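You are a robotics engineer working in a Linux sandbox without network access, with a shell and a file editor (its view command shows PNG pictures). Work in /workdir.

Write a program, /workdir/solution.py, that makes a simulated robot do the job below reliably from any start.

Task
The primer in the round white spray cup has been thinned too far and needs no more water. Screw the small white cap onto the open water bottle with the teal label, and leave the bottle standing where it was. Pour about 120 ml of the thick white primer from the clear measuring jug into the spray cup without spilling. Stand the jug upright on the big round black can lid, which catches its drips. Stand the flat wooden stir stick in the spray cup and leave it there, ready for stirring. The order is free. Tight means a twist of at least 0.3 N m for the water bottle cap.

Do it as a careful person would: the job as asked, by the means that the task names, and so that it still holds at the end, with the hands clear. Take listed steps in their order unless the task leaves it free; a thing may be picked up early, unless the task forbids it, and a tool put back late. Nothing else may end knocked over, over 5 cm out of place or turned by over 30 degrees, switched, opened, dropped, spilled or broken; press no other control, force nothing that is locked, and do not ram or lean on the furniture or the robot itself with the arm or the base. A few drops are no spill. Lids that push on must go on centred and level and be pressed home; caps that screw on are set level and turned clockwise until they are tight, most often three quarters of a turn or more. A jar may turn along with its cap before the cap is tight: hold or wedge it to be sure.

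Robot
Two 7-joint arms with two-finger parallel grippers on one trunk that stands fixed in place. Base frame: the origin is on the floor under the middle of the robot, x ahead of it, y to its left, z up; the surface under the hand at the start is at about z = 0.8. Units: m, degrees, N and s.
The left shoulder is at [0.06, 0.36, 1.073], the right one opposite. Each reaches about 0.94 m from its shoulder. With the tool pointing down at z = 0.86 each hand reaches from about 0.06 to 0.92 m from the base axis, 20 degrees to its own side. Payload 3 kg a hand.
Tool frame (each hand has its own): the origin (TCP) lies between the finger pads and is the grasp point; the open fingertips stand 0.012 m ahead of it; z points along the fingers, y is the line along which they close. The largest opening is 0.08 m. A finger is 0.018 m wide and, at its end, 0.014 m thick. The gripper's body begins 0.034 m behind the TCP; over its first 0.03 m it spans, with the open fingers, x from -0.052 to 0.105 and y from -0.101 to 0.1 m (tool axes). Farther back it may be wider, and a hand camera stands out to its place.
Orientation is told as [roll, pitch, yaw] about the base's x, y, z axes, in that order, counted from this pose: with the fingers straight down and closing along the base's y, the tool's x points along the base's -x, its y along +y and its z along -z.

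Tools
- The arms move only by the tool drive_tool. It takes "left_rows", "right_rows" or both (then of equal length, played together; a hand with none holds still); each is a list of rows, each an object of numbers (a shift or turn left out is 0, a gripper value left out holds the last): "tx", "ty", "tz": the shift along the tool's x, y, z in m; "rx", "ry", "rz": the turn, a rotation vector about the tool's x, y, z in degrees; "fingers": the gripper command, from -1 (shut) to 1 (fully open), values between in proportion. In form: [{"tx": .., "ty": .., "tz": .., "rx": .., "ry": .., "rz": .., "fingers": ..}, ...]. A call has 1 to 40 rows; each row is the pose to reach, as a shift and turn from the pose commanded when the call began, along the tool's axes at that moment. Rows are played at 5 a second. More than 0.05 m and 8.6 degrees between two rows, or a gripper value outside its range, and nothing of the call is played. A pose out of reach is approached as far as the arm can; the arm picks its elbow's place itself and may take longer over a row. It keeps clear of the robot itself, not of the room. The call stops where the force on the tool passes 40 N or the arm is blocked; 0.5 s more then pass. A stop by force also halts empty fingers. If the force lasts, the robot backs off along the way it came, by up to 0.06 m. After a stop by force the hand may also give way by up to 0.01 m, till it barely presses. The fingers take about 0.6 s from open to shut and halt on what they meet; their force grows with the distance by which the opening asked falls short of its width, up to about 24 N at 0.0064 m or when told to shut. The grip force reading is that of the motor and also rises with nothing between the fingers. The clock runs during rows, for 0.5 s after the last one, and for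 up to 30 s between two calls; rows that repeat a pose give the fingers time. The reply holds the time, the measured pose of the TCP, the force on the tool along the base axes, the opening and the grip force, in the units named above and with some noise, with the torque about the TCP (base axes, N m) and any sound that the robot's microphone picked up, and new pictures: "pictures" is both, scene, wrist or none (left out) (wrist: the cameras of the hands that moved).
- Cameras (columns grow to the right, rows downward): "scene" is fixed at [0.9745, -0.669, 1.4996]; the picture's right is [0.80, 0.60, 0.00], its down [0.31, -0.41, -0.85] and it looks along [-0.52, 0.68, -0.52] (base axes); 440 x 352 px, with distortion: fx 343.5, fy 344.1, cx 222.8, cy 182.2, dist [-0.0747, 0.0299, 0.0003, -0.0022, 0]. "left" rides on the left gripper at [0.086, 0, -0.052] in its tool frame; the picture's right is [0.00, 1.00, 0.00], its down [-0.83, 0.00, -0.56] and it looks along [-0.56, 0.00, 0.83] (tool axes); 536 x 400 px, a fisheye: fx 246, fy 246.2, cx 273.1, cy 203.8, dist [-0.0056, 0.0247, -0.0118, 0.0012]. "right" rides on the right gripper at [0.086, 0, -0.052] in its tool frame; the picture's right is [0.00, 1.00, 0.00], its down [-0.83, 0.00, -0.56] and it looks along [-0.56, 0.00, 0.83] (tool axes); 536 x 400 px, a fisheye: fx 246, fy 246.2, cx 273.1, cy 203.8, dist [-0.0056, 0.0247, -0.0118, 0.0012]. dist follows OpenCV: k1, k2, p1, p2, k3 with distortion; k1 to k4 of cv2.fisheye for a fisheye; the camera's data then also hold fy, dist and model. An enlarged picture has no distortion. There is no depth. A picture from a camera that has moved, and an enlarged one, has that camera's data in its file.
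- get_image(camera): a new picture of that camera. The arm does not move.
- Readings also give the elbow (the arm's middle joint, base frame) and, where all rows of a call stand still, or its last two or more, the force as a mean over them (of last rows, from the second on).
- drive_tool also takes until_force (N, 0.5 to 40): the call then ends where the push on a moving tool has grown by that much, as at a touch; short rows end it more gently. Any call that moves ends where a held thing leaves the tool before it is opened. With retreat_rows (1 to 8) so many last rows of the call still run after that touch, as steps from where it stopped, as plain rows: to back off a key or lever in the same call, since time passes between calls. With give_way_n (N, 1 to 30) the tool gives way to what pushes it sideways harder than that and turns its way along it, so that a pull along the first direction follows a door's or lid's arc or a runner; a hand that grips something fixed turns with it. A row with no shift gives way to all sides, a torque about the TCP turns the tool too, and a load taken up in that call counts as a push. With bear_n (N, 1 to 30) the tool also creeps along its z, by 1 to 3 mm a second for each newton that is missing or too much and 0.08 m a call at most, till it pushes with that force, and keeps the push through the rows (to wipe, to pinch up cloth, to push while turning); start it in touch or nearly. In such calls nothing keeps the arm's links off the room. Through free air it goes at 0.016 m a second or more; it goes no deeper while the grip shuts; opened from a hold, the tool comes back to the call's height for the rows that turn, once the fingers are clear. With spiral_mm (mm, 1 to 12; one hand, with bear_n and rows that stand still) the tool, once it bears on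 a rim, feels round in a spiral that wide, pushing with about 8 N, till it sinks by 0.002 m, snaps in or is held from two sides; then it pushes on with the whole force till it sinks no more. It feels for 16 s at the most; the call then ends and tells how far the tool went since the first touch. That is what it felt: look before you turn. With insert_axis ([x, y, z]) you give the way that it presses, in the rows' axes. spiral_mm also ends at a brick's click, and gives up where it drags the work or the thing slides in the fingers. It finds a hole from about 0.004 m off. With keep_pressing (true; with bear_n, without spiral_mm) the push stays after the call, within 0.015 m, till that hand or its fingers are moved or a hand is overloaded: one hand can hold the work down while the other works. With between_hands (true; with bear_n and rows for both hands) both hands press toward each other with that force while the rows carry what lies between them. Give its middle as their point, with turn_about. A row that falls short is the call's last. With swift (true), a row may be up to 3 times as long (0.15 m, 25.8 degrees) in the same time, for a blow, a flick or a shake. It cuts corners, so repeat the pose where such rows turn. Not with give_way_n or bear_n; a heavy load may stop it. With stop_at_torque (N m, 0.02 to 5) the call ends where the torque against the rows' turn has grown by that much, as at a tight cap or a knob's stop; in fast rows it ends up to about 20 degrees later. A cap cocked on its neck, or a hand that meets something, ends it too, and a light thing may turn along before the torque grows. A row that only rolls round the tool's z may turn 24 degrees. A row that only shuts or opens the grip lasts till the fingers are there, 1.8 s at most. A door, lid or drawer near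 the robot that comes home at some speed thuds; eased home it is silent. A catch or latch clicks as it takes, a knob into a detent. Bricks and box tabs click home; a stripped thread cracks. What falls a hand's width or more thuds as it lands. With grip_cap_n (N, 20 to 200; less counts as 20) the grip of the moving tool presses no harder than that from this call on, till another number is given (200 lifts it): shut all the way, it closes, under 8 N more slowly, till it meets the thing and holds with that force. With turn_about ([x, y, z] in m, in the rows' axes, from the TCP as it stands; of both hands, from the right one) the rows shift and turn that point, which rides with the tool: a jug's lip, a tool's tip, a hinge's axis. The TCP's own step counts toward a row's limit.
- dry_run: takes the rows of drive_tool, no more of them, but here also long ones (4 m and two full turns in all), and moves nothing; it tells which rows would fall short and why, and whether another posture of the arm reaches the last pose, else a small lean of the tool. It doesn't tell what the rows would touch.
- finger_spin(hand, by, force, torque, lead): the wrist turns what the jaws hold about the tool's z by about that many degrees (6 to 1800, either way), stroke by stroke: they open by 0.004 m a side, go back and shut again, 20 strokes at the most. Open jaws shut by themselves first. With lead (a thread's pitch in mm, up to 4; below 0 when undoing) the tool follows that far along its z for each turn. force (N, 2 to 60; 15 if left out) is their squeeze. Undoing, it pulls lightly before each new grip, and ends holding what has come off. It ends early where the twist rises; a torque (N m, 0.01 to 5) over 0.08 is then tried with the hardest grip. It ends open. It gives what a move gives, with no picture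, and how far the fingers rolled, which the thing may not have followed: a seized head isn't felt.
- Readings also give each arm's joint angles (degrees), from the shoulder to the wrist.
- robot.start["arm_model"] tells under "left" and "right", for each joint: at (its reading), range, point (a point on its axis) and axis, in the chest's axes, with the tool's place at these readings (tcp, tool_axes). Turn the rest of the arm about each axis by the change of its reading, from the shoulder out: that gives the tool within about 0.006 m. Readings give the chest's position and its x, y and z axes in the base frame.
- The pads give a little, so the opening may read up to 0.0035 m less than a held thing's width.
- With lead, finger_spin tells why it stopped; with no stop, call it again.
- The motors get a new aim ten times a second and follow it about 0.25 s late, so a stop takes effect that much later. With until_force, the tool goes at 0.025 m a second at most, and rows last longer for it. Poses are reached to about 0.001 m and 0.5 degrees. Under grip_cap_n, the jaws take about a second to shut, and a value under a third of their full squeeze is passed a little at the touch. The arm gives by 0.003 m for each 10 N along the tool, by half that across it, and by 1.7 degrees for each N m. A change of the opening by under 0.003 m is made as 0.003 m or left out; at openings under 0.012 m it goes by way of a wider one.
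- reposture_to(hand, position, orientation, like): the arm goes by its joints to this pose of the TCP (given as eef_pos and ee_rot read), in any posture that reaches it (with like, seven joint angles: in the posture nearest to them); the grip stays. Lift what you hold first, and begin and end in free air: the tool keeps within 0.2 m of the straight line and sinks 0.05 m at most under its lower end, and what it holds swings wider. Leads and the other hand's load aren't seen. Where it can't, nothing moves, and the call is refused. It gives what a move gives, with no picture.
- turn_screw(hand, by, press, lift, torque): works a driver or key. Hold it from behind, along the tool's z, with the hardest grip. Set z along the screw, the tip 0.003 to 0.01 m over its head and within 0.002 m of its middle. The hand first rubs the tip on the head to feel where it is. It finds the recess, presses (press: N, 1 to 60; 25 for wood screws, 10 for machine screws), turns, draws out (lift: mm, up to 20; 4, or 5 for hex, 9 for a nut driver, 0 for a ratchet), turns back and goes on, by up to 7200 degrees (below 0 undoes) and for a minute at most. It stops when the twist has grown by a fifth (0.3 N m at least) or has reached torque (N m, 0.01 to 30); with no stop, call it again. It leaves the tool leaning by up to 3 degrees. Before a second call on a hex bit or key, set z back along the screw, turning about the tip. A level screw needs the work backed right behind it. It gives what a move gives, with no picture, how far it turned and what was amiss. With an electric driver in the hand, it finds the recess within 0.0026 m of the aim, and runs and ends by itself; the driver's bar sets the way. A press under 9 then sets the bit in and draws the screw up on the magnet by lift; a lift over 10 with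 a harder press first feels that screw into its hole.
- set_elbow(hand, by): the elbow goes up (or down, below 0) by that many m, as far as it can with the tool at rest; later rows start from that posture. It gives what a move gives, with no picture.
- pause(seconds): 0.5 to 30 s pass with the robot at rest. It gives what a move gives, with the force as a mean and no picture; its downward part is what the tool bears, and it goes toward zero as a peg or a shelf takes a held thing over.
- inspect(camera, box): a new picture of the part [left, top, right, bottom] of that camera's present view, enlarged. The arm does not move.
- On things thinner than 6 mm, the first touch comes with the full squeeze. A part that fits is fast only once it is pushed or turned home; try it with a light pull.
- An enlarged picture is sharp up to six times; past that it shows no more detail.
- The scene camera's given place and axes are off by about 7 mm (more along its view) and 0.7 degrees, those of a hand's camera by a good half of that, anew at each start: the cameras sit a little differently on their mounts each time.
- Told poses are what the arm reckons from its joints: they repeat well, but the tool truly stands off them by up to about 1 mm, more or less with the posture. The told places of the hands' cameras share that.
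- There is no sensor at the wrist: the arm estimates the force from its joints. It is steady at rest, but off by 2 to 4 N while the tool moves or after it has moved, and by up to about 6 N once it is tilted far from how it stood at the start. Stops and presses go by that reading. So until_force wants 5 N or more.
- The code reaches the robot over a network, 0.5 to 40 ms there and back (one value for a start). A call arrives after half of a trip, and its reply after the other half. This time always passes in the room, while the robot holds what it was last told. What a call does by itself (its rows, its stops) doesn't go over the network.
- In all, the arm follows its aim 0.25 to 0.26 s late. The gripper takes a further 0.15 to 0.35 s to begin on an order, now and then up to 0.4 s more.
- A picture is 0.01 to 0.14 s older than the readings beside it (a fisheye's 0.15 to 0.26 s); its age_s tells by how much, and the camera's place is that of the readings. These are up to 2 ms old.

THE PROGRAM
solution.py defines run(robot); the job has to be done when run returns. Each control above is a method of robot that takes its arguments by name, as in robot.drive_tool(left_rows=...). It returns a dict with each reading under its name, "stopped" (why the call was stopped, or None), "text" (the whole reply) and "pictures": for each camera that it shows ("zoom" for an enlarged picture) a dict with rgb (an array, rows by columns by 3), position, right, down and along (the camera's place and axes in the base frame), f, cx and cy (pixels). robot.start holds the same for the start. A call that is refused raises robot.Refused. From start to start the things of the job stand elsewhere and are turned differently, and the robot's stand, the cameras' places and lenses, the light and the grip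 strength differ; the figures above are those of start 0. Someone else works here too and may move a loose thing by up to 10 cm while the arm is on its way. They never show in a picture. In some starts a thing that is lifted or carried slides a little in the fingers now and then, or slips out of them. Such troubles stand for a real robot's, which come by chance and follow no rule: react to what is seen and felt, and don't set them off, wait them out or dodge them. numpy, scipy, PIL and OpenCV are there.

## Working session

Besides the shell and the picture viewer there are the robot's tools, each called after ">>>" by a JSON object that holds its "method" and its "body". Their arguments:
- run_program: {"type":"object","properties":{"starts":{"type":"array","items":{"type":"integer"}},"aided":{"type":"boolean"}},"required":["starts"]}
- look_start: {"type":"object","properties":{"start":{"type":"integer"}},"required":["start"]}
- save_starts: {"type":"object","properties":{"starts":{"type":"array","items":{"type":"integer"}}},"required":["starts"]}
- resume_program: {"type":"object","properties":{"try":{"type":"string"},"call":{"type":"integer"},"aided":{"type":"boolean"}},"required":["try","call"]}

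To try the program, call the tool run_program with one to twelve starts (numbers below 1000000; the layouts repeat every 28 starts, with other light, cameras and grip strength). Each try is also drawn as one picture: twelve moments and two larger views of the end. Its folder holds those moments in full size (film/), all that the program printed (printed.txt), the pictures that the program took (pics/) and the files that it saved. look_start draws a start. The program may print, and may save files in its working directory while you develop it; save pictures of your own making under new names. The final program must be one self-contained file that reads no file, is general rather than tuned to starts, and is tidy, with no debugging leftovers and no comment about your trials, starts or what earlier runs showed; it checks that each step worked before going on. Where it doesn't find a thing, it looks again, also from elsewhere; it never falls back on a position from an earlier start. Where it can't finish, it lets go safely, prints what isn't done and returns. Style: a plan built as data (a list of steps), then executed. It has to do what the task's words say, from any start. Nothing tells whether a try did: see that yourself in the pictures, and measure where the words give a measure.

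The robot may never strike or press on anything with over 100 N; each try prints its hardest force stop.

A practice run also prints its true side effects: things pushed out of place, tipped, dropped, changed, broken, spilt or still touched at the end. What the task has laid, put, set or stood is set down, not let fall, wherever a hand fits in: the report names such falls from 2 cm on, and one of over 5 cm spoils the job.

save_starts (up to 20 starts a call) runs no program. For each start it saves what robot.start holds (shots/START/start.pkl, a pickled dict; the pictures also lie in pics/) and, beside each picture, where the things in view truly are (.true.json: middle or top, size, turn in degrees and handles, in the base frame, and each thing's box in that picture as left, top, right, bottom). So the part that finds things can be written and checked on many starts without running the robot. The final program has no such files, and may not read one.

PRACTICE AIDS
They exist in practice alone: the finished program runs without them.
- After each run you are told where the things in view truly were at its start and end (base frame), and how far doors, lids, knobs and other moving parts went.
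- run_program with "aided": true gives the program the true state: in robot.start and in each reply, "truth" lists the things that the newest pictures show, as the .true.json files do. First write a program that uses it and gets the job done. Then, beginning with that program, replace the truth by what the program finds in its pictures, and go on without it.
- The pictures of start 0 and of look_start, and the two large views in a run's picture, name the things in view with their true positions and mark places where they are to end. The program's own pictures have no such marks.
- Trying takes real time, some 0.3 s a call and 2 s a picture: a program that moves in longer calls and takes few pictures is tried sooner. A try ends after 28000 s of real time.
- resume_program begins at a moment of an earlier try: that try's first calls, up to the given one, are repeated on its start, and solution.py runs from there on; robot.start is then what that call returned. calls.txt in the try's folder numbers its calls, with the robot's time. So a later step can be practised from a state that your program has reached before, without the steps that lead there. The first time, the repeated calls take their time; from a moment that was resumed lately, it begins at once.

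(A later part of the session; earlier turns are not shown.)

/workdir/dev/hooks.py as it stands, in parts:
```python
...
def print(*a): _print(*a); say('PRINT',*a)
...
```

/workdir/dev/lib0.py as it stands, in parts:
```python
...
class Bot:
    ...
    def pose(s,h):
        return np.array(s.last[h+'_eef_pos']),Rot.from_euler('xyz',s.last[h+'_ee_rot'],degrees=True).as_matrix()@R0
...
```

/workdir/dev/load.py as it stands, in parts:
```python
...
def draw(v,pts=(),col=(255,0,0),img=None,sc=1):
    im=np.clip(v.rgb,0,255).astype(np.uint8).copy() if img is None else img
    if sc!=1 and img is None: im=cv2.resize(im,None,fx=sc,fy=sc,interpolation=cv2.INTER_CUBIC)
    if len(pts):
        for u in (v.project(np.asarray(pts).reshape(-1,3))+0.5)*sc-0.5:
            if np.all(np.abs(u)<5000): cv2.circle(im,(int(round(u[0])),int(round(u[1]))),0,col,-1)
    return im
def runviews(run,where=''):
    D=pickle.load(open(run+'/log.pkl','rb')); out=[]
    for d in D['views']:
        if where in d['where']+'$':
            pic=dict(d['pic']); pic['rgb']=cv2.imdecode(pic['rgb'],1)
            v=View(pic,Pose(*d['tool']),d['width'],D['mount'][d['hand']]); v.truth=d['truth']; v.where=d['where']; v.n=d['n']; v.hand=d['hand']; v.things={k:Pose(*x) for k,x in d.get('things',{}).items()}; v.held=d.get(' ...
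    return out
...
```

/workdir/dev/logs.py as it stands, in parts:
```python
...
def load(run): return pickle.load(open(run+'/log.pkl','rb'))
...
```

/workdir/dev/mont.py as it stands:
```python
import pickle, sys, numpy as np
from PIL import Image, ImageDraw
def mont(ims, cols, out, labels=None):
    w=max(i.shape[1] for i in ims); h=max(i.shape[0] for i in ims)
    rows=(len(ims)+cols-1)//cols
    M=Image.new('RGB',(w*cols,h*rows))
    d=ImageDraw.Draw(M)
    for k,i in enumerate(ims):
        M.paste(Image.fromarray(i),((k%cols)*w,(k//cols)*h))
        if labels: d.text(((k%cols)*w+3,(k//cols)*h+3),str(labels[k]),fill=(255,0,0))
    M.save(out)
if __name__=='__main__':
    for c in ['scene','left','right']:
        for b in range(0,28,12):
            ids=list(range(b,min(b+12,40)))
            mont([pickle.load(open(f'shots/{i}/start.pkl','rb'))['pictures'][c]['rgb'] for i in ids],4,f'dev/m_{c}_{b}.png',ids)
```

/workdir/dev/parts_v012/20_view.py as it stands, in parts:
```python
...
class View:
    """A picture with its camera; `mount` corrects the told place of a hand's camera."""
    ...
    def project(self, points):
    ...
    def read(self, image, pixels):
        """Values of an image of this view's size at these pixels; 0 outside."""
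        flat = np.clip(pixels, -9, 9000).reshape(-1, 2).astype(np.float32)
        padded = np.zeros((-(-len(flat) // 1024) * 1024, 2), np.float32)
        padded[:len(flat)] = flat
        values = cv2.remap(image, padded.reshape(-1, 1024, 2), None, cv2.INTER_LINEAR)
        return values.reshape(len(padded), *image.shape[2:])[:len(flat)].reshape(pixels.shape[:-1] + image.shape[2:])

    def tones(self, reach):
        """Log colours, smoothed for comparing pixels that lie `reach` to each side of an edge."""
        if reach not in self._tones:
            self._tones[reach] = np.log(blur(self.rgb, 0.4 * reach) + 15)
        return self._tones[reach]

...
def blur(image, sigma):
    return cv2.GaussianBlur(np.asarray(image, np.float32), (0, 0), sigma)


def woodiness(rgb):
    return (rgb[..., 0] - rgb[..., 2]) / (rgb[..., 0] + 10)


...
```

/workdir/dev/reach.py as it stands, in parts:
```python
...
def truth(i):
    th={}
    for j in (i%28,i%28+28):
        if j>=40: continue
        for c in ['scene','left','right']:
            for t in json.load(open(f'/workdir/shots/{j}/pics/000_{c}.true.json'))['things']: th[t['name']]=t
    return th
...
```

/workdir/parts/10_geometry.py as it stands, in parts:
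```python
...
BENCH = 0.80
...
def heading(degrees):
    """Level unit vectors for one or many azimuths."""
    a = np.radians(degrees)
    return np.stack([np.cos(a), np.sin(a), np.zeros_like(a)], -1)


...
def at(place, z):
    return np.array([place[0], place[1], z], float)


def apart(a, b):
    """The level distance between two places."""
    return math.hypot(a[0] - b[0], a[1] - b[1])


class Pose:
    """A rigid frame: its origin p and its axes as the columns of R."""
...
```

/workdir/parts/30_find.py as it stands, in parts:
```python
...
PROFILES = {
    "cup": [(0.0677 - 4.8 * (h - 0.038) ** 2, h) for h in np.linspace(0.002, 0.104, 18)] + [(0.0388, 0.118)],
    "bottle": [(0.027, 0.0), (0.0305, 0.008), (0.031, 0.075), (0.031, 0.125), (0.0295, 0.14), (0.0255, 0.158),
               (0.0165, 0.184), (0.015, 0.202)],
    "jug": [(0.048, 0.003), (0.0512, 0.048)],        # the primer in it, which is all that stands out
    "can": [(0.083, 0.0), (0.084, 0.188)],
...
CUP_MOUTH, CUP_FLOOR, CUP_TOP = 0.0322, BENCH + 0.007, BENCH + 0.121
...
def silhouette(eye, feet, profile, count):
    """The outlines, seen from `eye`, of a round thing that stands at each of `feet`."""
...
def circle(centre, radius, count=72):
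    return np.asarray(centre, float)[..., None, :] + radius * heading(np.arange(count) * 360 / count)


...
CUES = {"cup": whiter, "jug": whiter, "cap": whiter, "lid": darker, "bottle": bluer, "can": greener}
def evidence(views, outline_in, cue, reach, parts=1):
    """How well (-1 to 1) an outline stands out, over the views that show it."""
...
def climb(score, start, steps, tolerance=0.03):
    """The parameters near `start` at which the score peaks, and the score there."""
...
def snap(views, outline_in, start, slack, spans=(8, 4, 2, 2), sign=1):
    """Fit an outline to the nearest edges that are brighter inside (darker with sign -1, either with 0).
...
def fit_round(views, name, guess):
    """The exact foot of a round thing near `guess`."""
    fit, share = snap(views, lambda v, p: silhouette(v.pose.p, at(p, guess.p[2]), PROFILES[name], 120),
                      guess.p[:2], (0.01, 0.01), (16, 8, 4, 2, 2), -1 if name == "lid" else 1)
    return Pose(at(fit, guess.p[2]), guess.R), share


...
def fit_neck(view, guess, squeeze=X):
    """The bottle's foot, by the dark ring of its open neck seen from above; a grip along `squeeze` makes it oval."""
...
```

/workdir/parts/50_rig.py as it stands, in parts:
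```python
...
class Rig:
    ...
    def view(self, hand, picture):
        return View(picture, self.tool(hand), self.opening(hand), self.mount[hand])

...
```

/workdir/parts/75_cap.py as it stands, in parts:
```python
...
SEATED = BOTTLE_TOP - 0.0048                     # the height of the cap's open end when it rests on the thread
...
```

```bash
cd /workdir; ls runs | tail -20; cat dev/t_spot.py | head -30; cat > dev/t_b.py <<'E'
exec(open('/workdir/dev/load.py').read())
def local(view,name,guess,cue=None,k=2.0):
    scale=max(1.0,view.focal[0]/250)
    f=lambda xy: evidence([view],lambda v: silhouette(v.pose.p,at(xy,BENCH),PROFILES[name],72),cue or CUES[name],k*scale)
    return climb(f,guess[:2],(0.003,0.003),0.1)
for run in sorted(glob.glob('runs/01[23]_start*')):
    for v in runviews(run):
        if v.model: continue
        name='cup' if ('tip_jug' in v.where or 'stand_stick' in v.where or 'examine_cup' in v.where) else 'lid' if 'stand_jug' in v.where else None
        if not name or name not in v.things: continue
        g=v.things[name].p
        out=[]
        for k in (0.7,2.0):
            xy,e=local(v,name,g,k=k)
            neg=[]
            for d in (0.03,0.05,0.1):
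                r=[local(v,name,g+d*heading(a),k=k) for a in range(0,360,45)]
                neg.append(max([e2 for (xy2,e2),a in zip(r,range(0,360,45)) if apart(xy2,g+d*heading(a))<0.015]+[-1]))
            out.append('e %.2f off %.1f neg %s'%(e,1000*apart(xy,g),np.round(neg,2)))
        print(run[5:],v.where,name,'f %.0f'%v.focal[0],*out,'share %.2f'%fit_round([v],name,Pose(g))[1],sep=' | ')
E
python dev/t_b.py
```

```text
011_start0
011_start1
011_start14
011_start2
011_start21
011_start9
012_start12
012_start13
012_start15
012_start16
012_start17
012_start18
012_start19
012_start20
012_start22
012_start23
012_start24
012_start25
013_start26
013_start27
exec(open('/workdir/dev/load.py').read())
NM={'cup':'spray cup','jug':'measuring jug','cap':'water bottle cap','lid':'primer can lid','bottle':'water bottle','can':'primer can','stick':'stir stick'}
def tpose(T,n):
    if NM[n] not in T: return None
    t=T[NM[n]]; c=at(t['centre'],0.8)
    if n=='jug': return Pose(c-0.0145*heading(t['yaw']),turn(Z,t['yaw']+180))
    if n=='stick': return Pose(c+0.1525*heading(t['yaw']),turn(Z,t['yaw']+180))
    return Pose(c)
def err(a,b): return '%+.1f,%+.1f'%tuple(1000*(a.p-b.p)[:2])
if __name__=='__main__':
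  for i in range(12):
    V,T=dataset(f'runs/008_start{i}'); vs=[v for k,v in V.items() if k.startswith('survey')]
    t0=time.time(); o=[]
    st,s=spot_stick(vs); t=tpose(T,'stick'); o.append('stick %s %.1f s%.2f'%(err(st,t),wrap(yaw_of(st)-yaw_of(t)),s))
    st,s=fit_stick([V['stick_z']],st); o.append('-> %s %.1f q%.2f'%(err(st,t),wrap(yaw_of(st)-yaw_of(t)),s))
    c,s=spot(vs,'cap',taken=[(st@(x*X),0.024) for x in np.arange(0,0.31,0.01)]); t=tpose(T,'cap'); o.append('| cap %s s%.2f'%(err(c,t),s))
    c,s=fit_round(vs,'cap',c); o.append('-> %s q%.2f'%(err(c,t),s))
    c,s=spot(vs,'cup'); t=tpose(T,'cup'); c,s=fit_round([V['cup_z']],'cup',c); o.append('| cup %s q%.2f'%(err(c,t),s))
    c,s=spot(vs,'jug'); t=tpose(T,'jug'); f,h,q=fit_primer(V['jug_z'],c); y,m=fit_spout(V['jug_z'],f); o.append('| jug %s h%.1f q%.2f yaw %.0f m%.2f'%(err(Pose(f),t),h*1000,q,wrap(y-yaw_of(t)),m))
    print(i,*o,'%.0fs'%(time.time()-t0))
012_start12 | plan_pour/examine_cup | cup | f 821 | e 0.78 off 1.0 neg [0.11 0.07 0.11] | e 0.77 off 0.6 neg [0.24 0.17 0.19] | share 0.79
012_start12 | tip_jug | cup | f 256 | e 0.51 off 4.1 neg [0.23 0.19 0.14] | e 0.62 off 6.9 neg [0.41 0.37 0.13] | share 0.62
012_start12 | tip_jug | cup | f 646 | e 0.49 off 4.0 neg [0.22 0.18 0.19] | e 0.56 off 2.0 neg [0.47 0.44 0.27] | share 0.61
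012_start12 | tip_jug | cup | f 646 | e 0.52 off 4.1 neg [0.23 0.22 0.14] | e 0.59 off 1.9 neg [0.47 0.32 0.26] | share 0.62
012_start12 | examine_stick/examine_cup | cup | f 813 | e 0.80 off 0.6 neg [0.1  0.11 0.11] | e 0.79 off 0.7 neg [0.21 0.18 0.2 ] | share 0.78
012_start12 | stand_stick | cup | f 260 | e 0.52 off 5.1 neg [0.25 0.17 0.19] | e 0.60 off 3.9 neg [0.37 0.4  0.24] | share 0.75
012_start12 | stand_stick | cup | f 503 | e 0.13 off 18.8 neg [0.18 0.14 0.1 ] | e 0.68 off 12.9 neg [0.21 0.23 0.19] | share 0.78
012_start12 | stand_stick | cup | f 256 | e 0.45 off 3.0 neg [0.27 0.18 0.18] | e 0.56 off 1.1 neg [0.37 0.33 0.3 ] | share 0.62
012_start13 | plan_pour/examine_cup | cup | f 935 | e 0.71 off 1.9 neg [0.08 0.14 0.09] | e 0.71 off 1.4 neg [0.15 0.25 0.11] | share 0.88
012_start13 | tip_jug | cup | f 268 | e 0.53 off 6.6 neg [0.18 0.17 0.14] | e 0.59 off 5.2 neg [0.14 0.28 0.22] | share 0.74
012_start13 | tip_jug | cup | f 948 | e 0.53 off 5.0 neg [0.26 0.17 0.18] | e 0.51 off 5.5 neg [0.36 0.36 0.26] | share 0.46
012_start13 | tip_jug | cup | f 948 | e 0.54 off 4.9 neg [0.24 0.17 0.14] | e 0.51 off 6.7 neg [0.35 0.36 0.25] | share 0.45
012_start13 | examine_stick/examine_cup | cup | f 928 | e 0.70 off 0.4 neg [0.09 0.16 0.1 ] | e 0.70 off 1.2 neg [0.15 0.24 0.13] | share 0.84
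012_start13 | stand_stick | cup | f 273 | e 0.60 off 6.1 neg [0.19 0.17 0.15] | e 0.70 off 6.6 neg [0.41 0.39 0.36] | share 0.80
012_start13 | stand_stick | cup | f 476 | e 0.09 off 3.7 neg [0.05 0.15 0.1 ] | e 0.48 off 20.5 neg [0.48 0.22 0.15] | share 0.68
012_start13 | stand_stick | cup | f 268 | e 0.56 off 6.0 neg [0.19 0.17 0.16] | e 0.67 off 5.7 neg [0.42 0.24 0.36] | share 0.77
012_start15 | plan_pour/examine_cup | cup | f 850 | e 0.82 off 1.8 neg [0.16 0.17 0.13] | e 0.82 off 1.7 neg [0.27 0.25 0.21] | share 0.88
012_start15 | tip_jug | cup | f 259 | e 0.09 off 6.9 neg [0.13 0.12 0.18] | e 0.34 off 18.3 neg [0.34 0.16 0.22] | share 0.64
012_start15 | tip_jug | cup | f 820 | e 0.34 off 11.7 neg [0.15 0.15 0.16] | e 0.17 off 18.0 neg [0.31 0.2  0.26] | share 0.44
012_start15 | tip_jug | cup | f 820 | e 0.33 off 11.7 neg [0.14 0.14 0.16] | e 0.19 off 17.2 neg [0.3  0.21 0.26] | share 0.49
012_start15 | examine_stick/examine_cup | cup | f 853 | e 0.81 off 1.0 neg [0.16 0.1  0.17] | e 0.82 off 1.1 neg [0.21 0.19 0.23] | share 0.80
012_start15 | examine_stick/examine_cup | cup | f 852 | e 0.81 off 2.2 neg [0.12 0.14 0.16] | e 0.82 off 1.6 neg [0.22 0.17 0.18] | share 0.79
012_start15 | examine_stick/examine_cup | cup | f 852 | e 0.81 off 1.5 neg [0.14 0.16 0.13] | e 0.82 off 2.0 neg [0.28 0.3  0.2 ] | share 0.88
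012_start15 | examine_stick/examine_cup | cup | f 851 | e 0.81 off 2.1 neg [0.16 0.17 0.16] | e 0.82 off 1.9 neg [0.22 0.25 0.19] | share 0.86
012_start16 | plan_pour/examine_cup | cup | f 934 | e 0.77 off 3.0 neg [0.17 0.17 0.19] | e 0.79 off 3.1 neg [0.34 0.26 0.23] | share 0.75
012_start16 | tip_jug | cup | f 275 | e 0.24 off 11.9 neg [0.1  0.11 0.13] | e 0.30 off 19.5 neg [0.3  0.12 0.24] | share 0.64
012_start16 | tip_jug | cup | f 753 | e 0.02 off 8.1 neg [0.11 0.16 0.15] | e 0.28 off 19.2 neg [0.28 0.26 0.15] | share 0.40
012_start16 | tip_jug | cup | f 753 | e 0.02 off 9.6 neg [0.2  0.17 0.15] | e 0.29 off 19.1 neg [0.29 0.24 0.16] | share 0.47
012_start16 | plan_pour/examine_cup | cup | f 925 | e 0.75 off 0.6 neg [0.2  0.15 0.16] | e 0.79 off 0.5 neg [0.34 0.24 0.28] | share 0.56
012_start16 | tip_jug | cup | f 275 | e 0.23 off 13.0 neg [0.1  0.11 0.13] | e 0.27 off 19.3 neg [0.27 0.16 0.27] | share 0.62
012_start16 | tip_jug | cup | f 753 | e 0.07 off 6.9 neg [0.13 0.13 0.15] | e 0.26 off 21.5 neg [0.26 0.24 0.17] | share 0.34
012_start16 | tip_jug | cup | f 753 | e 0.06 off 6.8 neg [0.13 0.12 0.15] | e 0.25 off 20.9 neg [0.25 0.24 0.17] | share 0.42
012_start16 | examine_stick/examine_cup | cup | f 926 | e 0.77 off 0.7 neg [0.13 0.13 0.16] | e 0.79 off 1.3 neg [0.32 0.21 0.26] | share 0.82
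012_start16 | stand_stick | cup | f 281 | e 0.27 off 11.3 neg [0.11 0.1  0.15] | e 0.32 off 17.1 neg [0.32 0.15 0.27] | share 0.60
012_start16 | stand_stick | cup | f 600 | e 0.54 off 7.0 neg [0.36 0.21 0.15] | e 0.58 off 14.0 neg [0.59 0.4  0.15] | share 0.73
012_start16 | stand_stick | cup | f 275 | e 0.25 off 10.0 neg [0.12 0.12 0.13] | e 0.29 off 18.9 neg [0.29 0.11 0.24] | share 0.53
012_start17 | plan_pour/examine_cup | cup | f 838 | e 0.75 off 1.3 neg [0.1  0.15 0.09] | e 0.73 off 1.8 neg [0.22 0.21 0.16] | share 0.88
012_start17 | tip_jug | cup | f 240 | e 0.58 off 5.3 neg [0.23 0.11 0.1 ] | e 0.71 off 4.8 neg [0.38 0.37 0.06] | share 0.75
012_start17 | tip_jug | cup | f 678 | e 0.31 off 5.4 neg [0.33 0.14 0.15] | e 0.61 off 5.2 neg [0.5  0.12 0.2 ] | share 0.49
012_start17 | tip_jug | cup | f 678 | e 0.32 off 4.4 neg [0.31 0.16 0.12] | e 0.64 off 5.8 neg [0.47 0.19 0.17] | share 0.52
012_start17 | examine_stick/examine_cup | cup | f 841 | e 0.73 off 0.5 neg [0.1  0.13 0.07] | e 0.72 off 0.3 neg [0.21 0.19 0.16] | share 0.78
012_start17 | examine_stick/examine_cup | cup | f 839 | e 0.74 off 1.7 neg [0.09 0.14 0.09] | e 0.73 off 1.5 neg [0.23 0.21 0.16] | share 0.87
012_start17 | stand_stick | cup | f 236 | e 0.50 off 5.3 neg [0.11 0.11 0.13] | e 0.55 off 8.2 neg [0.15 0.16 0.2 ] | share 0.83
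012_start17 | stand_stick | cup | f 239 | e 0.58 off 4.2 neg [0.23 0.17 0.07] | e 0.73 off 4.4 neg [0.35 0.09 0.19] | share 0.64
012_start17 | stand_stick | cup | f 424 | e 0.52 off 5.3 neg [0.09 0.13 0.15] | e 0.54 off 7.9 neg [0.2  0.09 0.19] | share 0.60
012_start18 | plan_pour/examine_cup | cup | f 815 | e 0.80 off 3.5 neg [0.11 0.1  0.13] | e 0.80 off 2.7 neg [0.21 0.31 0.22] | share 0.85
012_start18 | tip_jug | cup | f 236 | e 0.06 off 4.2 neg [0.19 0.13 0.12] | e 0.40 off 23.4 neg [0.4  0.24 0.18] | share 0.70
012_start18 | tip_jug | cup | f 251 | e 0.08 off 2.7 neg [0.18 0.14 0.16] | e 0.06 off 6.8 neg [0.39 0.19 0.24] | share 0.67
012_start18 | tip_jug | cup | f 251 | e 0.10 off 2.0 neg [0.21 0.22 0.17] | e 0.09 off 3.9 neg [0.4  0.18 0.24] | share 0.69
012_start18 | examine_stick/examine_cup | cup | f 820 | e 0.79 off 1.1 neg [0.12 0.09 0.11] | e 0.79 off 1.4 neg [0.23 0.22 0.19] | share 0.82
012_start18 | stand_stick | cup | f 234 | e 0.51 off 3.3 neg [0.18 0.15 0.15] | e 0.61 off 6.6 neg [0.43 0.29 0.21] | share 0.80
012_start18 | stand_stick | cup | f 237 | e 0.15 off 2.8 neg [0.19 0.16 0.17] | e 0.41 off 23.2 neg [0.41 0.26 0.27] | share 0.60
012_start18 | stand_stick | cup | f 454 | e 0.53 off 5.3 neg [0.17 0.16 0.15] | e 0.61 off 7.3 neg [0.4  0.28 0.21] | share 0.72
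012_start19 | plan_pour/examine_cup | cup | f 846 | e 0.72 off 0.2 neg [0.11 0.14 0.08] | e 0.70 off 0.7 neg [0.22 0.23 0.17] | share 0.74
012_start19 | tip_jug | cup | f 247 | e 0.47 off 9.8 neg [0.14 0.11 0.05] | e 0.61 off 11.2 neg [0.15 0.2  0.08] | share 0.73
012_start19 | tip_jug | cup | f 768 | e 0.46 off 9.9 neg [0.26 0.2  0.14] | e 0.53 off 6.0 neg [0.44 0.35 0.15] | share 0.48
012_start19 | tip_jug | cup | f 768 | e 0.38 off 2.6 neg [0.17 0.23 0.14] | e 0.56 off 6.9 neg [0.44 0.23 0.15] | share 0.55
012_start19 | examine_stick/examine_cup | cup | f 841 | e 0.72 off 0.2 neg [0.1  0.13 0.13] | e 0.71 off 0.6 neg [0.21 0.22 0.21] | share 0.56
012_start19 | examine_stick/examine_cup | cup | f 846 | e 0.72 off 0.4 neg [0.08 0.12 0.13] | e 0.71 off 0.8 neg [0.22 0.22 0.19] | share 0.49
012_start19 | stand_stick | cup | f 253 | e 0.59 off 9.3 neg [0.19 0.12 0.13] | e 0.69 off 10.2 neg [0.38 0.17 0.19] | share 0.92
012_start19 | stand_stick | cup | f 412 | e 0.49 off 5.7 neg [0.07 0.1  0.11] | e 0.50 off 8.6 neg [0.07 0.21 0.06] | share 0.64
012_start19 | stand_stick | cup | f 247 | e 0.54 off 9.7 neg [0.16 0.14 0.08] | e 0.66 off 8.5 neg [0.36 0.16 0.13] | share 0.78
012_start20 | plan_pour/examine_cup | cup | f 854 | e 0.69 off 0.6 neg [0.07 0.11 0.09] | e 0.67 off 1.1 neg [0.14 0.25 0.23] | share 0.53
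012_start20 | tip_jug | cup | f 237 | e 0.47 off 8.8 neg [0.1  0.12 0.1 ] | e 0.58 off 9.9 neg [0.18 0.21 0.13] | share 0.78
012_start20 | tip_jug | cup | f 804 | e 0.51 off 8.8 neg [0.22 0.15 0.11] | e 0.58 off 12.8 neg [0.36 0.3  0.22] | share 0.51
012_start20 | tip_jug | cup | f 804 | e 0.50 off 8.3 neg [0.18 0.16 0.14] | e 0.59 off 9.2 neg [0.36 0.31 0.22] | share 0.43
012_start20 | examine_stick/examine_cup | cup | f 854 | e 0.68 off 1.1 neg [0.06 0.12 0.08] | e 0.67 off 0.7 neg [0.12 0.24 0.21] | share 0.53
012_start20 | stand_stick | cup | f 244 | e 0.59 off 9.5 neg [0.06 0.06 0.09] | e 0.77 off 11.5 neg [0.34 0.13 0.15] | share 0.86
012_start20 | stand_stick | cup | f 235 | e 0.38 off 2.5 neg [0.1  0.12 0.13] | e 0.42 off 8.0 neg [0.16 0.18 0.28] | share 0.65
012_start20 | stand_stick | cup | f 237 | e 0.55 off 8.1 neg [0.23 0.14 0.08] | e 0.73 off 11.5 neg [0.41 0.13 0.19] | share 0.81
012_start22 | plan_pour/examine_cup | cup | f 848 | e 0.71 off 1.0 neg [0.1  0.1  0.07] | e 0.70 off 0.6 neg [0.19 0.22 0.15] | share 0.57
012_start22 | tip_jug | cup | f 255 | e 0.48 off 5.4 neg [0.16 0.19 0.07] | e 0.67 off 7.7 neg [0.14 0.11 0.12] | share 0.65
012_start22 | tip_jug | cup | f 882 | e 0.32 off 2.3 neg [0.18 0.16 0.1 ] | e 0.56 off 8.1 neg [0.35 0.16 0.15] | share 0.40
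012_start22 | tip_jug | cup | f 882 | e 0.42 off 6.7 neg [0.2  0.17 0.1 ] | e 0.63 off 7.3 neg [0.36 0.16 0.15] | share 0.42
012_start22 | examine_stick/examine_cup | cup | f 851 | e 0.71 off 0.2 neg [0.08 0.12 0.08] | e 0.69 off 0.9 neg [0.18 0.2  0.14] | share 0.73
012_start22 | stand_stick | cup | f 260 | e 0.51 off 5.2 neg [0.16 0.15 0.07] | e 0.72 off 8.0 neg [0.3  0.06 0.11] | share 0.68
012_start22 | stand_stick | cup | f 421 | e 0.42 off 7.5 neg [0.18 0.14 0.14] | e 0.48 off 11.6 neg [0.14 0.2  0.15] | share 0.57
012_start22 | stand_stick | cup | f 256 | e 0.47 off 4.2 neg [0.17 0.16 0.08] | e 0.66 off 6.3 neg [0.13 0.13 0.13] | share 0.60
012_start23 | plan_pour/examine_cup | cup | f 845 | e 0.74 off 1.3 neg [0.08 0.16 0.1 ] | e 0.75 off 1.5 neg [0.22 0.17 0.2 ] | share 0.91
012_start23 | tip_jug | cup | f 264 | e 0.59 off 9.1 neg [0.23 0.24 0.09] | e 0.73 off 11.3 neg [0.34 0.34 0.19] | share 0.78
012_start23 | tip_jug | cup | f 836 | e 0.63 off 8.8 neg [0.33 0.25 0.15] | e 0.69 off 7.8 neg [0.5  0.49 0.35] | share 0.53
012_start23 | tip_jug | cup | f 836 | e 0.64 off 8.9 neg [0.31 0.29 0.16] | e 0.74 off 7.9 neg [0.47 0.49 0.34] | share 0.52
012_start23 | examine_stick/examine_cup | cup | f 838 | e 0.74 off 0.8 neg [0.1  0.09 0.09] | e 0.75 off 0.1 neg [0.23 0.22 0.19] | share 0.83
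012_start23 | examine_stick/examine_cup | cup | f 844 | e 0.73 off 0.5 neg [0.13 0.1  0.09] | e 0.73 off 0.8 neg [0.24 0.24 0.11] | share 0.83
012_start23 | stand_stick | cup | f 270 | e 0.62 off 9.8 neg [0.21 0.18 0.11] | e 0.75 off 10.4 neg [0.31 0.36 0.18] | share 0.80
012_start23 | stand_stick | cup | f 490 | e 0.40 off 7.5 neg [0.15 0.14 0.14] | e 0.44 off 14.2 neg [0.23 0.2  0.19] | share 0.62
012_start23 | stand_stick | cup | f 265 | e 0.56 off 9.9 neg [0.22 0.19 0.11] | e 0.71 off 10.4 neg [0.32 0.33 0.15] | share 0.79
012_start24 | plan_pour/examine_cup | cup | f 916 | e 0.67 off 1.3 neg [0.13 0.19 0.1 ] | e 0.68 off 0.4 neg [0.17 0.31 0.17] | share 0.77
012_start24 | tip_jug | cup | f 268 | e 0.61 off 6.9 neg [0.01 0.12 0.09] | e 0.77 off 8.9 neg [0.3  0.15 0.22] | share 0.88
012_start24 | tip_jug | cup | f 901 | e 0.70 off 6.1 neg [0.26 0.2  0.16] | e 0.78 off 8.3 neg [0.4  0.48 0.29] | share 0.57
012_start24 | tip_jug | cup | f 901 | e 0.75 off 6.2 neg [0.27 0.2  0.16] | e 0.82 off 8.8 neg [0.43 0.48 0.29] | share 0.56
012_start24 | examine_stick/examine_cup | cup | f 918 | e 0.69 off 3.0 neg [0.14 0.2  0.13] | e 0.68 off 1.9 neg [0.19 0.3  0.18] | share 0.79
012_start24 | stand_stick | cup | f 274 | e 0.57 off 6.2 neg [0.24 0.06 0.1 ] | e 0.72 off 6.7 neg [0.43 0.31 0.22] | share 0.97
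012_start24 | stand_stick | cup | f 492 | e 0.51 off 9.1 neg [0.11 0.08 0.15] | e 0.57 off 14.6 neg [0.21 0.21 0.28] | share 0.70
012_start24 | stand_stick | cup | f 268 | e 0.53 off 6.6 neg [0.15 0.06 0.08] | e 0.69 off 7.2 neg [0.28 0.13 0.21] | share 0.83
012_start25 | plan_pour/examine_cup | cup | f 868 | e 0.77 off 2.5 neg [0.15 0.11 0.14] | e 0.78 off 1.3 neg [0.23 0.22 0.21] | share 0.86
012_start25 | tip_jug | cup | f 269 | e 0.07 off 3.1 neg [0.26 0.13 0.08] | e 0.40 off 32.9 neg [0.4  0.25 0.2 ] | share 0.65
012_start25 | tip_jug | cup | f 778 | e 0.12 off 1.3 neg [0.12 0.12 0.17] | e 0.10 off 7.6 neg [0.34 0.23 0.24] | share 0.49
012_start25 | tip_jug | cup | f 778 | e 0.14 off 1.4 neg [0.15 0.15 0.17] | e 0.11 off 7.9 neg [0.36 0.23 0.24] | share 0.51
012_start25 | examine_stick/examine_cup | cup | f 864 | e 0.77 off 0.7 neg [0.11 0.15 0.14] | e 0.76 off 1.6 neg [0.28 0.21 0.24] | share 0.86
012_start25 | stand_stick | cup | f 275 | e 0.29 off 14.2 neg [0.22 0.15 0.08] | e 0.41 off 32.4 neg [0.41 0.25 0.13] | share 0.71
012_start25 | stand_stick | cup | f 554 | e 0.04 off 7.4 neg [0.46 0.21 0.12] | e 0.56 off 23.6 neg [ 0.56 -0.03  0.2 ] | share 0.65
012_start25 | stand_stick | cup | f 269 | e 0.24 off 21.7 neg [0.12 0.13 0.1 ] | e 0.39 off 33.5 neg [0.39 0.27 0.19] | share 0.57
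013_start26 | plan_pour/examine_cup | cup | f 914 | e 0.80 off 3.3 neg [0.16 0.15 0.16] | e 0.80 off 2.4 neg [0.33 0.24 0.19] | share 0.89
013_start26 | tip_jug/watch | cup | f 2000 | e 0.38 off 14.0 neg [0.14 0.16 0.27] | e 0.36 off 11.4 neg [0.06 0.23 0.33] | share 0.35
013_start26 | stand_jug/watch | lid | f 1197 | e 0.38 off 2.8 neg [0.1  0.08 0.11] | e 0.55 off 0.8 neg [0.18 0.09 0.24] | share 0.48
013_start26 | plan/examine_cup | cup | f 906 | e 0.79 off 2.0 neg [0.16 0.13 0.15] | e 0.79 off 1.9 neg [0.35 0.26 0.23] | share 0.90
013_start26 | stand_stick/watch | cup | f 2000 | e 0.43 off 16.2 neg [0.43 0.17 0.32] | e 0.39 off 17.7 neg [0.39 0.31 0.37] | share 0.27
013_start26 | plan/examine_cup | cup | f 907 | e 0.79 off 1.5 neg [0.1  0.12 0.1 ] | e 0.79 off 1.8 neg [0.36 0.26 0.22] | share 0.75
013_start26 | stand_stick/watch | cup | f 2000 | e 0.43 off 13.0 neg [0.14 0.16 0.31] | e 0.39 off 14.9 neg [-1.    0.31  0.32] | share 0.33
013_start27 | plan_pour/examine_cup | cup | f 978 | e 0.63 off 1.5 neg [0.11 0.13 0.15] | e 0.67 off 0.4 neg [0.21 0.26 0.25] | share 0.35
013_start27 | tip_jug/watch | cup | f 2000 | e 0.58 off 4.8 neg [0.35 0.3  0.21] | e 0.65 off 3.9 neg [0.67 0.4  0.32] | share 0.40
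013_start27 | stand_jug/watch | lid | f 2000 | e 0.52 off 8.0 neg [0.21 0.16 0.3 ] | e 0.61 off 8.5 neg [-1.    0.32  0.24] | share 0.61
013_start27 | plan/examine_cup | cup | f 970 | e 0.64 off 1.7 neg [0.12 0.13 0.14] | e 0.67 off 2.4 neg [0.2  0.23 0.25] | share 0.47
013_start27 | stand_stick/watch | cup | f 2000 | e 0.60 off 5.6 neg [0.36 0.32 0.24] | e 0.69 off 20.3 neg [0.69 0.44 0.33] | share 0.39
```

```bash
cd /workdir; grep -n -B6 -A3 "MOVED stick" runs/012_start19/log.txt | cut -c1-190 | head -40; grep -il "moved\b" runs/*/printed.txt | head; ls runs/012_start19; grep -h "MOVED" runs/01[0-3]*/log.txt | grep -v "MOVED jug\|MOVED cap" | cut -c1-150 | head -20
```

```text
149-  = examine_cup cup +1.5,-0.2 
150-161 359s examine_stick/hover/park l [0.3417 0.5406 1.2388] w 0.0785 F [0.0, -0.5, -0.9] q [-20 -40  -9 130  -6  90 -27]  
151-163 362s examine_stick/hover r [ 0.419  -0.1007  1.0531] w 0.0454 F [1.1, 0.5, 2.4] q [-21  -3  50 122  16  86  24]  
152-  = examine_stick stick -0.4,+1.1 -0.0deg 
153-165 366s plan/park r [ 0.3396 -0.5381  1.2414] w 0.0454 F [0.2, -0.1, 1.9] q [-34 -40   1 130   0  90 -33]  
154-167 372s take_stick l [ 0.3712 -0.0089  0.844 ] w 0.0446 F [-0.2, -0.9, -0.8] q [ 22  15  26 141 -15  26 -29]  
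155:  MOVED stick [0.37, -0.1, 0.802] y-90.0 -> [0.37, -0.187, 0.802] y-90.0 t0
156-PRINT stand the stir stick in the spray cup: (aided) stick moved
157-170 373s clear_hands/release l [ 0.3712 -0.0088  0.8441] w 0.0475 F [-0.2, -1.1, -0.7] q [ 22  15  26 141 -15  26 -29]  
158-171 375s clear_hands/release l [ 0.3712 -0.0088  0.8441] w 0.0515 F [-0.2, -1.0, -0.8] q [ 22  15  26 141 -15  26 -29]  
runs/012_start19/printed.txt
calls.txt
film
film.png
log.pkl
log.txt
pics
printed.txt
solution.py
  MOVED stick [0.635, -0.248, 0.942] y-107.0 -> [0.643, -0.231, 0.934] y-103.0 t129
  MOVED stick [0.37, -0.1, 0.802] y-90.0 -> [0.37, -0.187, 0.802] y-90.0 t0
  MOVED stick [0.66, 0.127, 0.948] y-120.0 -> [0.651, 0.13, 0.933] y-108.0 t129
  MOVED stick [0.852, -0.152, 0.932] y-121.0 -> [0.856, -0.157, 0.938] y-134.0 t121
  MOVED stick [0.856, -0.157, 0.938] y-134.0 -> [0.837, -0.149, 0.93] y-95.0 t125
```

```bash
cd /workdir; cat > dev/t_b.py <<'E'
exec(open('/workdir/dev/load.py').read())
def bare_share(view,name,foot):
    outline=view.project(silhouette(view.pose.p,foot,PROFILES[name],48))
    mid=outline.mean(0)
    ring=lambda ks: np.concatenate([mid+(outline-mid)*k for k in ks])
    wood=woodiness(blur(view.rgb,max(1,view.focal[0]/400)))
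    px=ring((0.75,0.85)); ins=view.read(wood,px)[view.read(view.clear,px)>0]
    px=ring((1.2,1.3,1.4)); outs=view.read(wood,px)[view.read(view.clear,px)>0]
    if len(ins)<20: return np.nan,0,0
    return np.mean(ins>0.2),np.median(ins),np.percentile(outs,80) if len(outs) else 0
for run in sorted(glob.glob('runs/01[23]_start*')):
    o=[]
    for v in runviews(run):
        if v.model: continue
        name='cup' if ('tip_jug' in v.where or 'stand_stick' in v.where) else 'lid' if 'stand_jug' in v.where else None
        if not name or name not in v.things or v.focal[0]<400: continue
        g=v.things[name].p
        s,m,w=bare_share(v,name,g)
        neg=[[bare_share(v,name,g+d*heading(a))[0] for a in range(0,360,45)] for d in (0.03,0.06)]
        o.append('%s %.2f (in %.2f out %.2f) neg %.2f/%.2f %.2f/%.2f'%(name[0],s,m,w,np.nanmin(neg[0]),np.nanmedian(neg[0]),np.nanmin(neg[1]),np.nanmedian(neg[1])))
    print(run[-2:],*(o if '013' in run else o[1:3]),sep=' | ')
E
python dev/t_b.py 2>&1 | cut -c1-260
```

```text
12 | c 0.00 (in -0.09 out 0.03) neg 0.00/0.00 0.00/0.00 | c 0.03 (in -0.01 out 0.18) neg 0.04/0.15 0.04/0.16
13 | c 0.00 (in -0.19 out -0.12) neg 0.00/0.00 0.00/0.00 | c 0.00 (in -0.03 out 0.11) neg 0.00/0.02 0.00/0.01
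15 | c 0.47 (in 0.19 out 0.11) neg 0.36/0.48 0.33/0.46
16 | c 0.00 (in -0.04 out -0.10) neg 0.00/0.00 0.00/0.00 | c 0.00 (in -0.04 out -0.10) neg 0.00/0.00 0.00/0.00
17 | c 0.00 (in -0.07 out 0.05) neg 0.00/0.00 0.00/0.00 | c 0.01 (in 0.09 out 0.23) neg 0.01/0.10 0.00/0.10
18
19 | c 0.00 (in -0.10 out 0.02) neg 0.00/0.00 0.00/0.00 | c 0.00 (in 0.01 out 0.11) neg 0.00/0.01 0.00/0.02
20 | c 0.00 (in 0.03 out 0.08) neg 0.00/0.00 0.00/0.00
22 | c 0.00 (in 0.00 out 0.10) neg 0.00/0.03 0.00/0.04 | c 0.20 (in 0.10 out 0.15) neg 0.19/0.23 0.10/0.24
23 | c 0.00 (in -0.01 out 0.07) neg 0.00/0.00 0.00/0.01 | c 0.00 (in 0.03 out 0.15) neg 0.00/0.02 0.00/0.04
24 | c 0.00 (in 0.03 out 0.11) neg 0.00/0.00 0.00/0.01 | c 0.32 (in 0.03 out 0.27) neg 0.15/0.25 0.00/0.27
25 | c 0.06 (in 0.12 out 0.06) neg 0.05/0.19 0.02/0.20 | c 0.16 (in 0.04 out 0.13) neg 0.00/0.09 0.00/0.04
26 | c 0.28 (in 0.11 out 0.14) neg 0.08/0.19 0.00/0.16 | l 0.02 (in 0.02 out 0.49) neg 0.08/0.41 0.24/0.56 | c 0.26 (in 0.13 out 0.16) neg 0.08/0.22 0.00/0.16 | c 0.22 (in 0.12 out 0.16) neg 0.07/0.17 0.00/0.12
27 | c 0.00 (in -0.08 out 0.07) neg 0.00/0.00 0.00/0.00 | l 0.22 (in 0.04 out 0.51) neg 0.33/0.48 0.11/0.46 | c 0.00 (in -0.08 out 0.11) neg 0.00/0.00 0.00/0.00
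```

```bash
cd /workdir; cat dev/mont.py; cat > dev/t_b.py <<'E'
exec(open('/workdir/dev/load.py').read())
ims=[]
for run,w,k in (('013_start26','tip_jug',0),('013_start26','stand_stick/watch',0),('013_start27','tip_jug',0),('013_start27','examine_cup',0),('013_start26','examine_cup',0),('012_start24','examine_cup',0)):
    v=[v for v in runviews('runs/'+run,w) if not v.model][k]
    im=draw(v,silhouette(v.pose.p,v.things['cup'].p,PROFILES['cup'],200))
    ims.append(cv2.resize(im,(400,400),interpolation=cv2.INTER_AREA))
cv2.imwrite('dev/v.png',np.vstack([np.hstack(ims[:3]),np.hstack(ims[3:])])[...,::-1])
E
python dev/t_b.py
```

```text
import pickle, sys, numpy as np
from PIL import Image, ImageDraw
def mont(ims, cols, out, labels=None):
    w=max(i.shape[1] for i in ims); h=max(i.shape[0] for i in ims)
    rows=(len(ims)+cols-1)//cols
    M=Image.new('RGB',(w*cols,h*rows))
    d=ImageDraw.Draw(M)
    for k,i in enumerate(ims):
        M.paste(Image.fromarray(i),((k%cols)*w,(k//cols)*h))
        if labels: d.text(((k%cols)*w+3,(k//cols)*h+3),str(labels[k]),fill=(255,0,0))
    M.save(out)
if __name__=='__main__':
    for c in ['scene','left','right']:
        for b in range(0,28,12):
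            ids=list(range(b,min(b+12,40)))
            mont([pickle.load(open(f'shots/{i}/start.pkl','rb'))['pictures'][c]['rgb'] for i in ids],4,f'dev/m_{c}_{b}.png',ids)
```

View /workdir/dev/v.png

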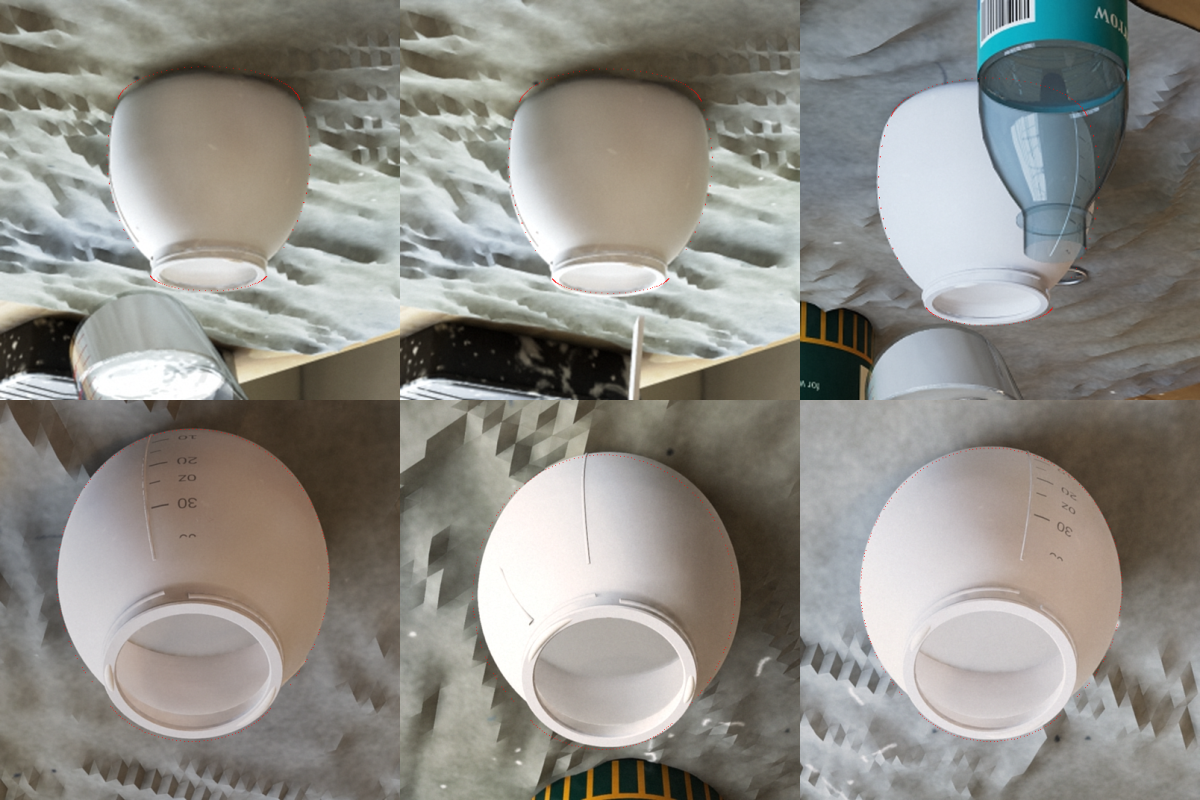

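```bash
cd /workdir; cat > dev/t_b.py <<'E'
exec(open('/workdir/dev/load.py').read())
def shrink(v,f):
    k=min(1,f/v.focal[0]); 
    pic=dict(rgb=cv2.resize(v.rgb,None,fx=k,fy=k,interpolation=cv2.INTER_AREA),position=v.pose.p,right=v.pose.R[:,0],down=v.pose.R[:,1],along=v.pose.R[:,2],f=v.focal[0]*k,cx=(v.centre[0]+.5)*k,cy=(v.centre[1]+.5)*k)
    return View(pic,v.tool,v.opening)
def rim(view,foot):
    # ridge of the rim: brighter than just inside the mouth
    a,b=(view.read(view.tones(2),view.project(circle(at(foot,CUP_TOP),r,48))) for r in (CUP_MOUTH-0.003,CUP_MOUTH+0.003))
    return np.tanh(np.abs(a-b).mean(-1)/0.15).mean()
def meas(v,g):
    o=[]
    for sign in (1,0):
        fit,share=snap([v],lambda v,p: silhouette(v.pose.p,at(p,BENCH),PROFILES['cup'],120),g[:2],(0.01,0.01),(6,4,2,2),sign)
        o.append(share if apart(fit,g)<0.02 else 0)
    return o
R={}
for run in sorted(glob.glob('runs/01[23]_start*')):
    vs=[v for v in runviews(run) if not v.model and v.focal[0]>600 and ('tip_jug' in v.where or 'stand_stick/watch' in v.where)]
    for v in (vs if '013' in run else vs[:1]):
        g=v.things['cup'].p
        for f in (400,700):
            w=shrink(v,f)
            R.setdefault(f,[]).append((meas(w,g),np.array([meas(w,g+d*heading(a)) for d in (0.03,0.05,0.08) for a in range(0,360,45)])))
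for f,r in R.items():
    for k in range(2):
        print(f,k,'pos',np.round(sorted(x[0][k] for x in r),2)); n=np.array([x[1][:,k] for x in r]); print('   neg pct 50/90/97/100',np.round(np.percentile(n,[50,90,97,100]),2))
E
python dev/t_b.py 2>&1 | cut -c1-260
```

```text
400 0 pos [0.46 0.52 0.53 0.55 0.55 0.57 0.57 0.6  0.62 0.68 0.71 0.71 0.72 0.73 0.75 0.75]
   neg pct 50/90/97/100 [0.2  0.33 0.43 0.73]
400 1 pos [0.62 0.62 0.63 0.64 0.65 0.68 0.69 0.71 0.72 0.75 0.79 0.79 0.79 0.8  0.82 0.83]
   neg pct 50/90/97/100 [0.3  0.45 0.56 0.81]
700 0 pos [0.43 0.43 0.45 0.46 0.46 0.47 0.5  0.5  0.5  0.51 0.52 0.55 0.6  0.61 0.61 0.62]
   neg pct 50/90/97/100 [0.14 0.25 0.32 0.57]
700 1 pos [0.59 0.6  0.6  0.62 0.62 0.62 0.62 0.62 0.62 0.62 0.62 0.62 0.63 0.64 0.67 0.69]
   neg pct 50/90/97/100 [0.22 0.35 0.42 0.66]
```

```bash
cd /workdir; grep -h "~ refit\|~ fit_round\|~ fit_neck\|~ fit_held" runs/013*/log.txt | cut -c1-100; cat > dev/t_b.py <<'E'
exec(open('/workdir/dev/load.py').read())
def ev(v,name,foot): return evidence([v],lambda v: silhouette(v.pose.p,foot,PROFILES[name],72),CUES[name],v.focal[0]/125)
def ev2(v,name,foot): return evidence([v],lambda v: silhouette(v.pose.p,foot,PROFILES[name],72),CUES[name],v.focal[0]/250)
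import collections
R=collections.defaultdict(list)
for run in sorted(glob.glob('runs/01[23]_start*')):
    for v in runviews(run):
        if v.model: continue
        w=v.where.split('/')[-1]
        if w in('examine_cap','grasp_cap','take_cap') and 'cap' in v.things and not (v.held or {}).get('right'):
            g=v.things['cap']; f,s=fit_round([v],'cap',g)
            ng=[fit_round([v],'cap',g+0.035*heading(a)) for a in (0,120,240)]
            R[w].append((s,ev(v,'cap',f.p),ev2(v,'cap',f.p),max(x[1] for x in ng),max(ev(v,'cap',x[0].p) for x in ng)))
        if w in('examine_neck','examine_bottle') and 'bottle' in v.things:
            g=v.things['bottle']; f,s=fit_round([v],'cap',Pose(at(g.p,SEATED))); t=v.truth.get('water bottle cap')
            capped=t is not None and t['centre'][2]>0.99 and apart(t['centre'],g.p)<0.01
            R['neck capped' if capped else 'neck open'].append((fit_neck(v,g)[1],s,ev(v,'cap',f.p),ev2(v,'cap',f.p)))
for k,r in R.items():
    r=np.array(r); print(k,len(r),'min',r.min(0).round(2),'med',np.median(r,0).round(2),'max',r.max(0).round(2))
E
python dev/t_b.py 2>&1 | cut -c1-260
```

```text
  ~ refit confirm jug 0.68 1.4
  ~ refit confirm cup 0.35 11.2
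  ~ refit confirm lid 0.48 4.3
  ~ refit confirm lid 0.41 6.5
  ~ refit confirm lid 0.38 3.6
  ~ fit_neck examine_neck 0.98 capfit 0.19
  ~ fit_round examine_cap cap 0.97
  ~ refit confirm cap 0.75 1.2
  ~ fit_neck examine_neck 0.98 capfit 0.23
  ~ fit_round examine_cap cap 0.94
  ~ refit confirm cap 0.65 1.6
  ~ fit_neck examine_neck 1.00 capfit 0.38
  ~ fit_neck examine_neck 1.00 capfit 0.31
  ~ fit_held_cap held_cap [-2.7  0.7 12.5] 0.88 proud 42.4
  ~ fit_held_cap held_cap [-3.   0.4 13.5] 0.79 proud -0.0
  ~ fit_neck examine_neck 0.22 capfit 0.37
  ~ fit_round examine_neck cap 0.37
  ~ refit confirm stick 0.96 0.5
  ~ refit confirm cup 0.27 14.4
  ~ refit confirm stick 0.97 1.1
  ~ fit_held_stick stand_stick [ 0.5 -0.2 -0.7] [-0.   0.1 -0.2] 0.88
  ~ refit confirm jug 0.89 1.2
  ~ refit confirm cup 0.40 1.9
  ~ refit confirm lid 0.61 5.7
  ~ refit confirm lid 0.77 1.2
  ~ refit confirm lid 0.78 1.2
  ~ fit_neck examine_neck 1.00 capfit 0.17
  ~ fit_round examine_cap cap 0.80
  ~ refit confirm cap 0.51 1.5
  ~ fit_neck examine_neck 0.99 capfit 0.33
  ~ fit_neck examine_neck 0.69 capfit 0.28
  ~ fit_held_cap held_cap [-2.2  0.6 13.6] 0.86 proud 41.7
  ~ fit_held_cap held_cap [-2.6  0.7 13.7] 0.68 proud -0.9
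  ~ fit_neck examine_neck 0.22 capfit 0.38
  ~ fit_round examine_neck cap 0.38
  ~ refit confirm stick 0.96 0.3
  ~ refit confirm cup 0.39 1.8
  ~ fit_held_stick stand_stick [-0.6  1.5  0.5] [ 0.  -0.1 -0.3] 0.77
neck open 35 min [ 0.38  0.16 -0.24 -0.12] med [0.97 0.29 0.28 0.18] max [1.   0.46 0.38 0.27]
examine_cap 27 min [0.64 0.85 0.85 0.   0.02] med [0.92 0.91 0.91 0.03 0.08] max [0.98 0.92 0.92 0.07 0.14]
grasp_cap 27 min [0.4  0.67 0.62 0.   0.  ] med [0.68 0.86 0.85 0.04 0.03] max [0.94 0.92 0.92 0.15 0.22]
neck capped 2 min [0.23 0.37 0.88 0.67] med [0.27 0.37 0.88 0.71] max [0.3  0.38 0.88 0.76]
```

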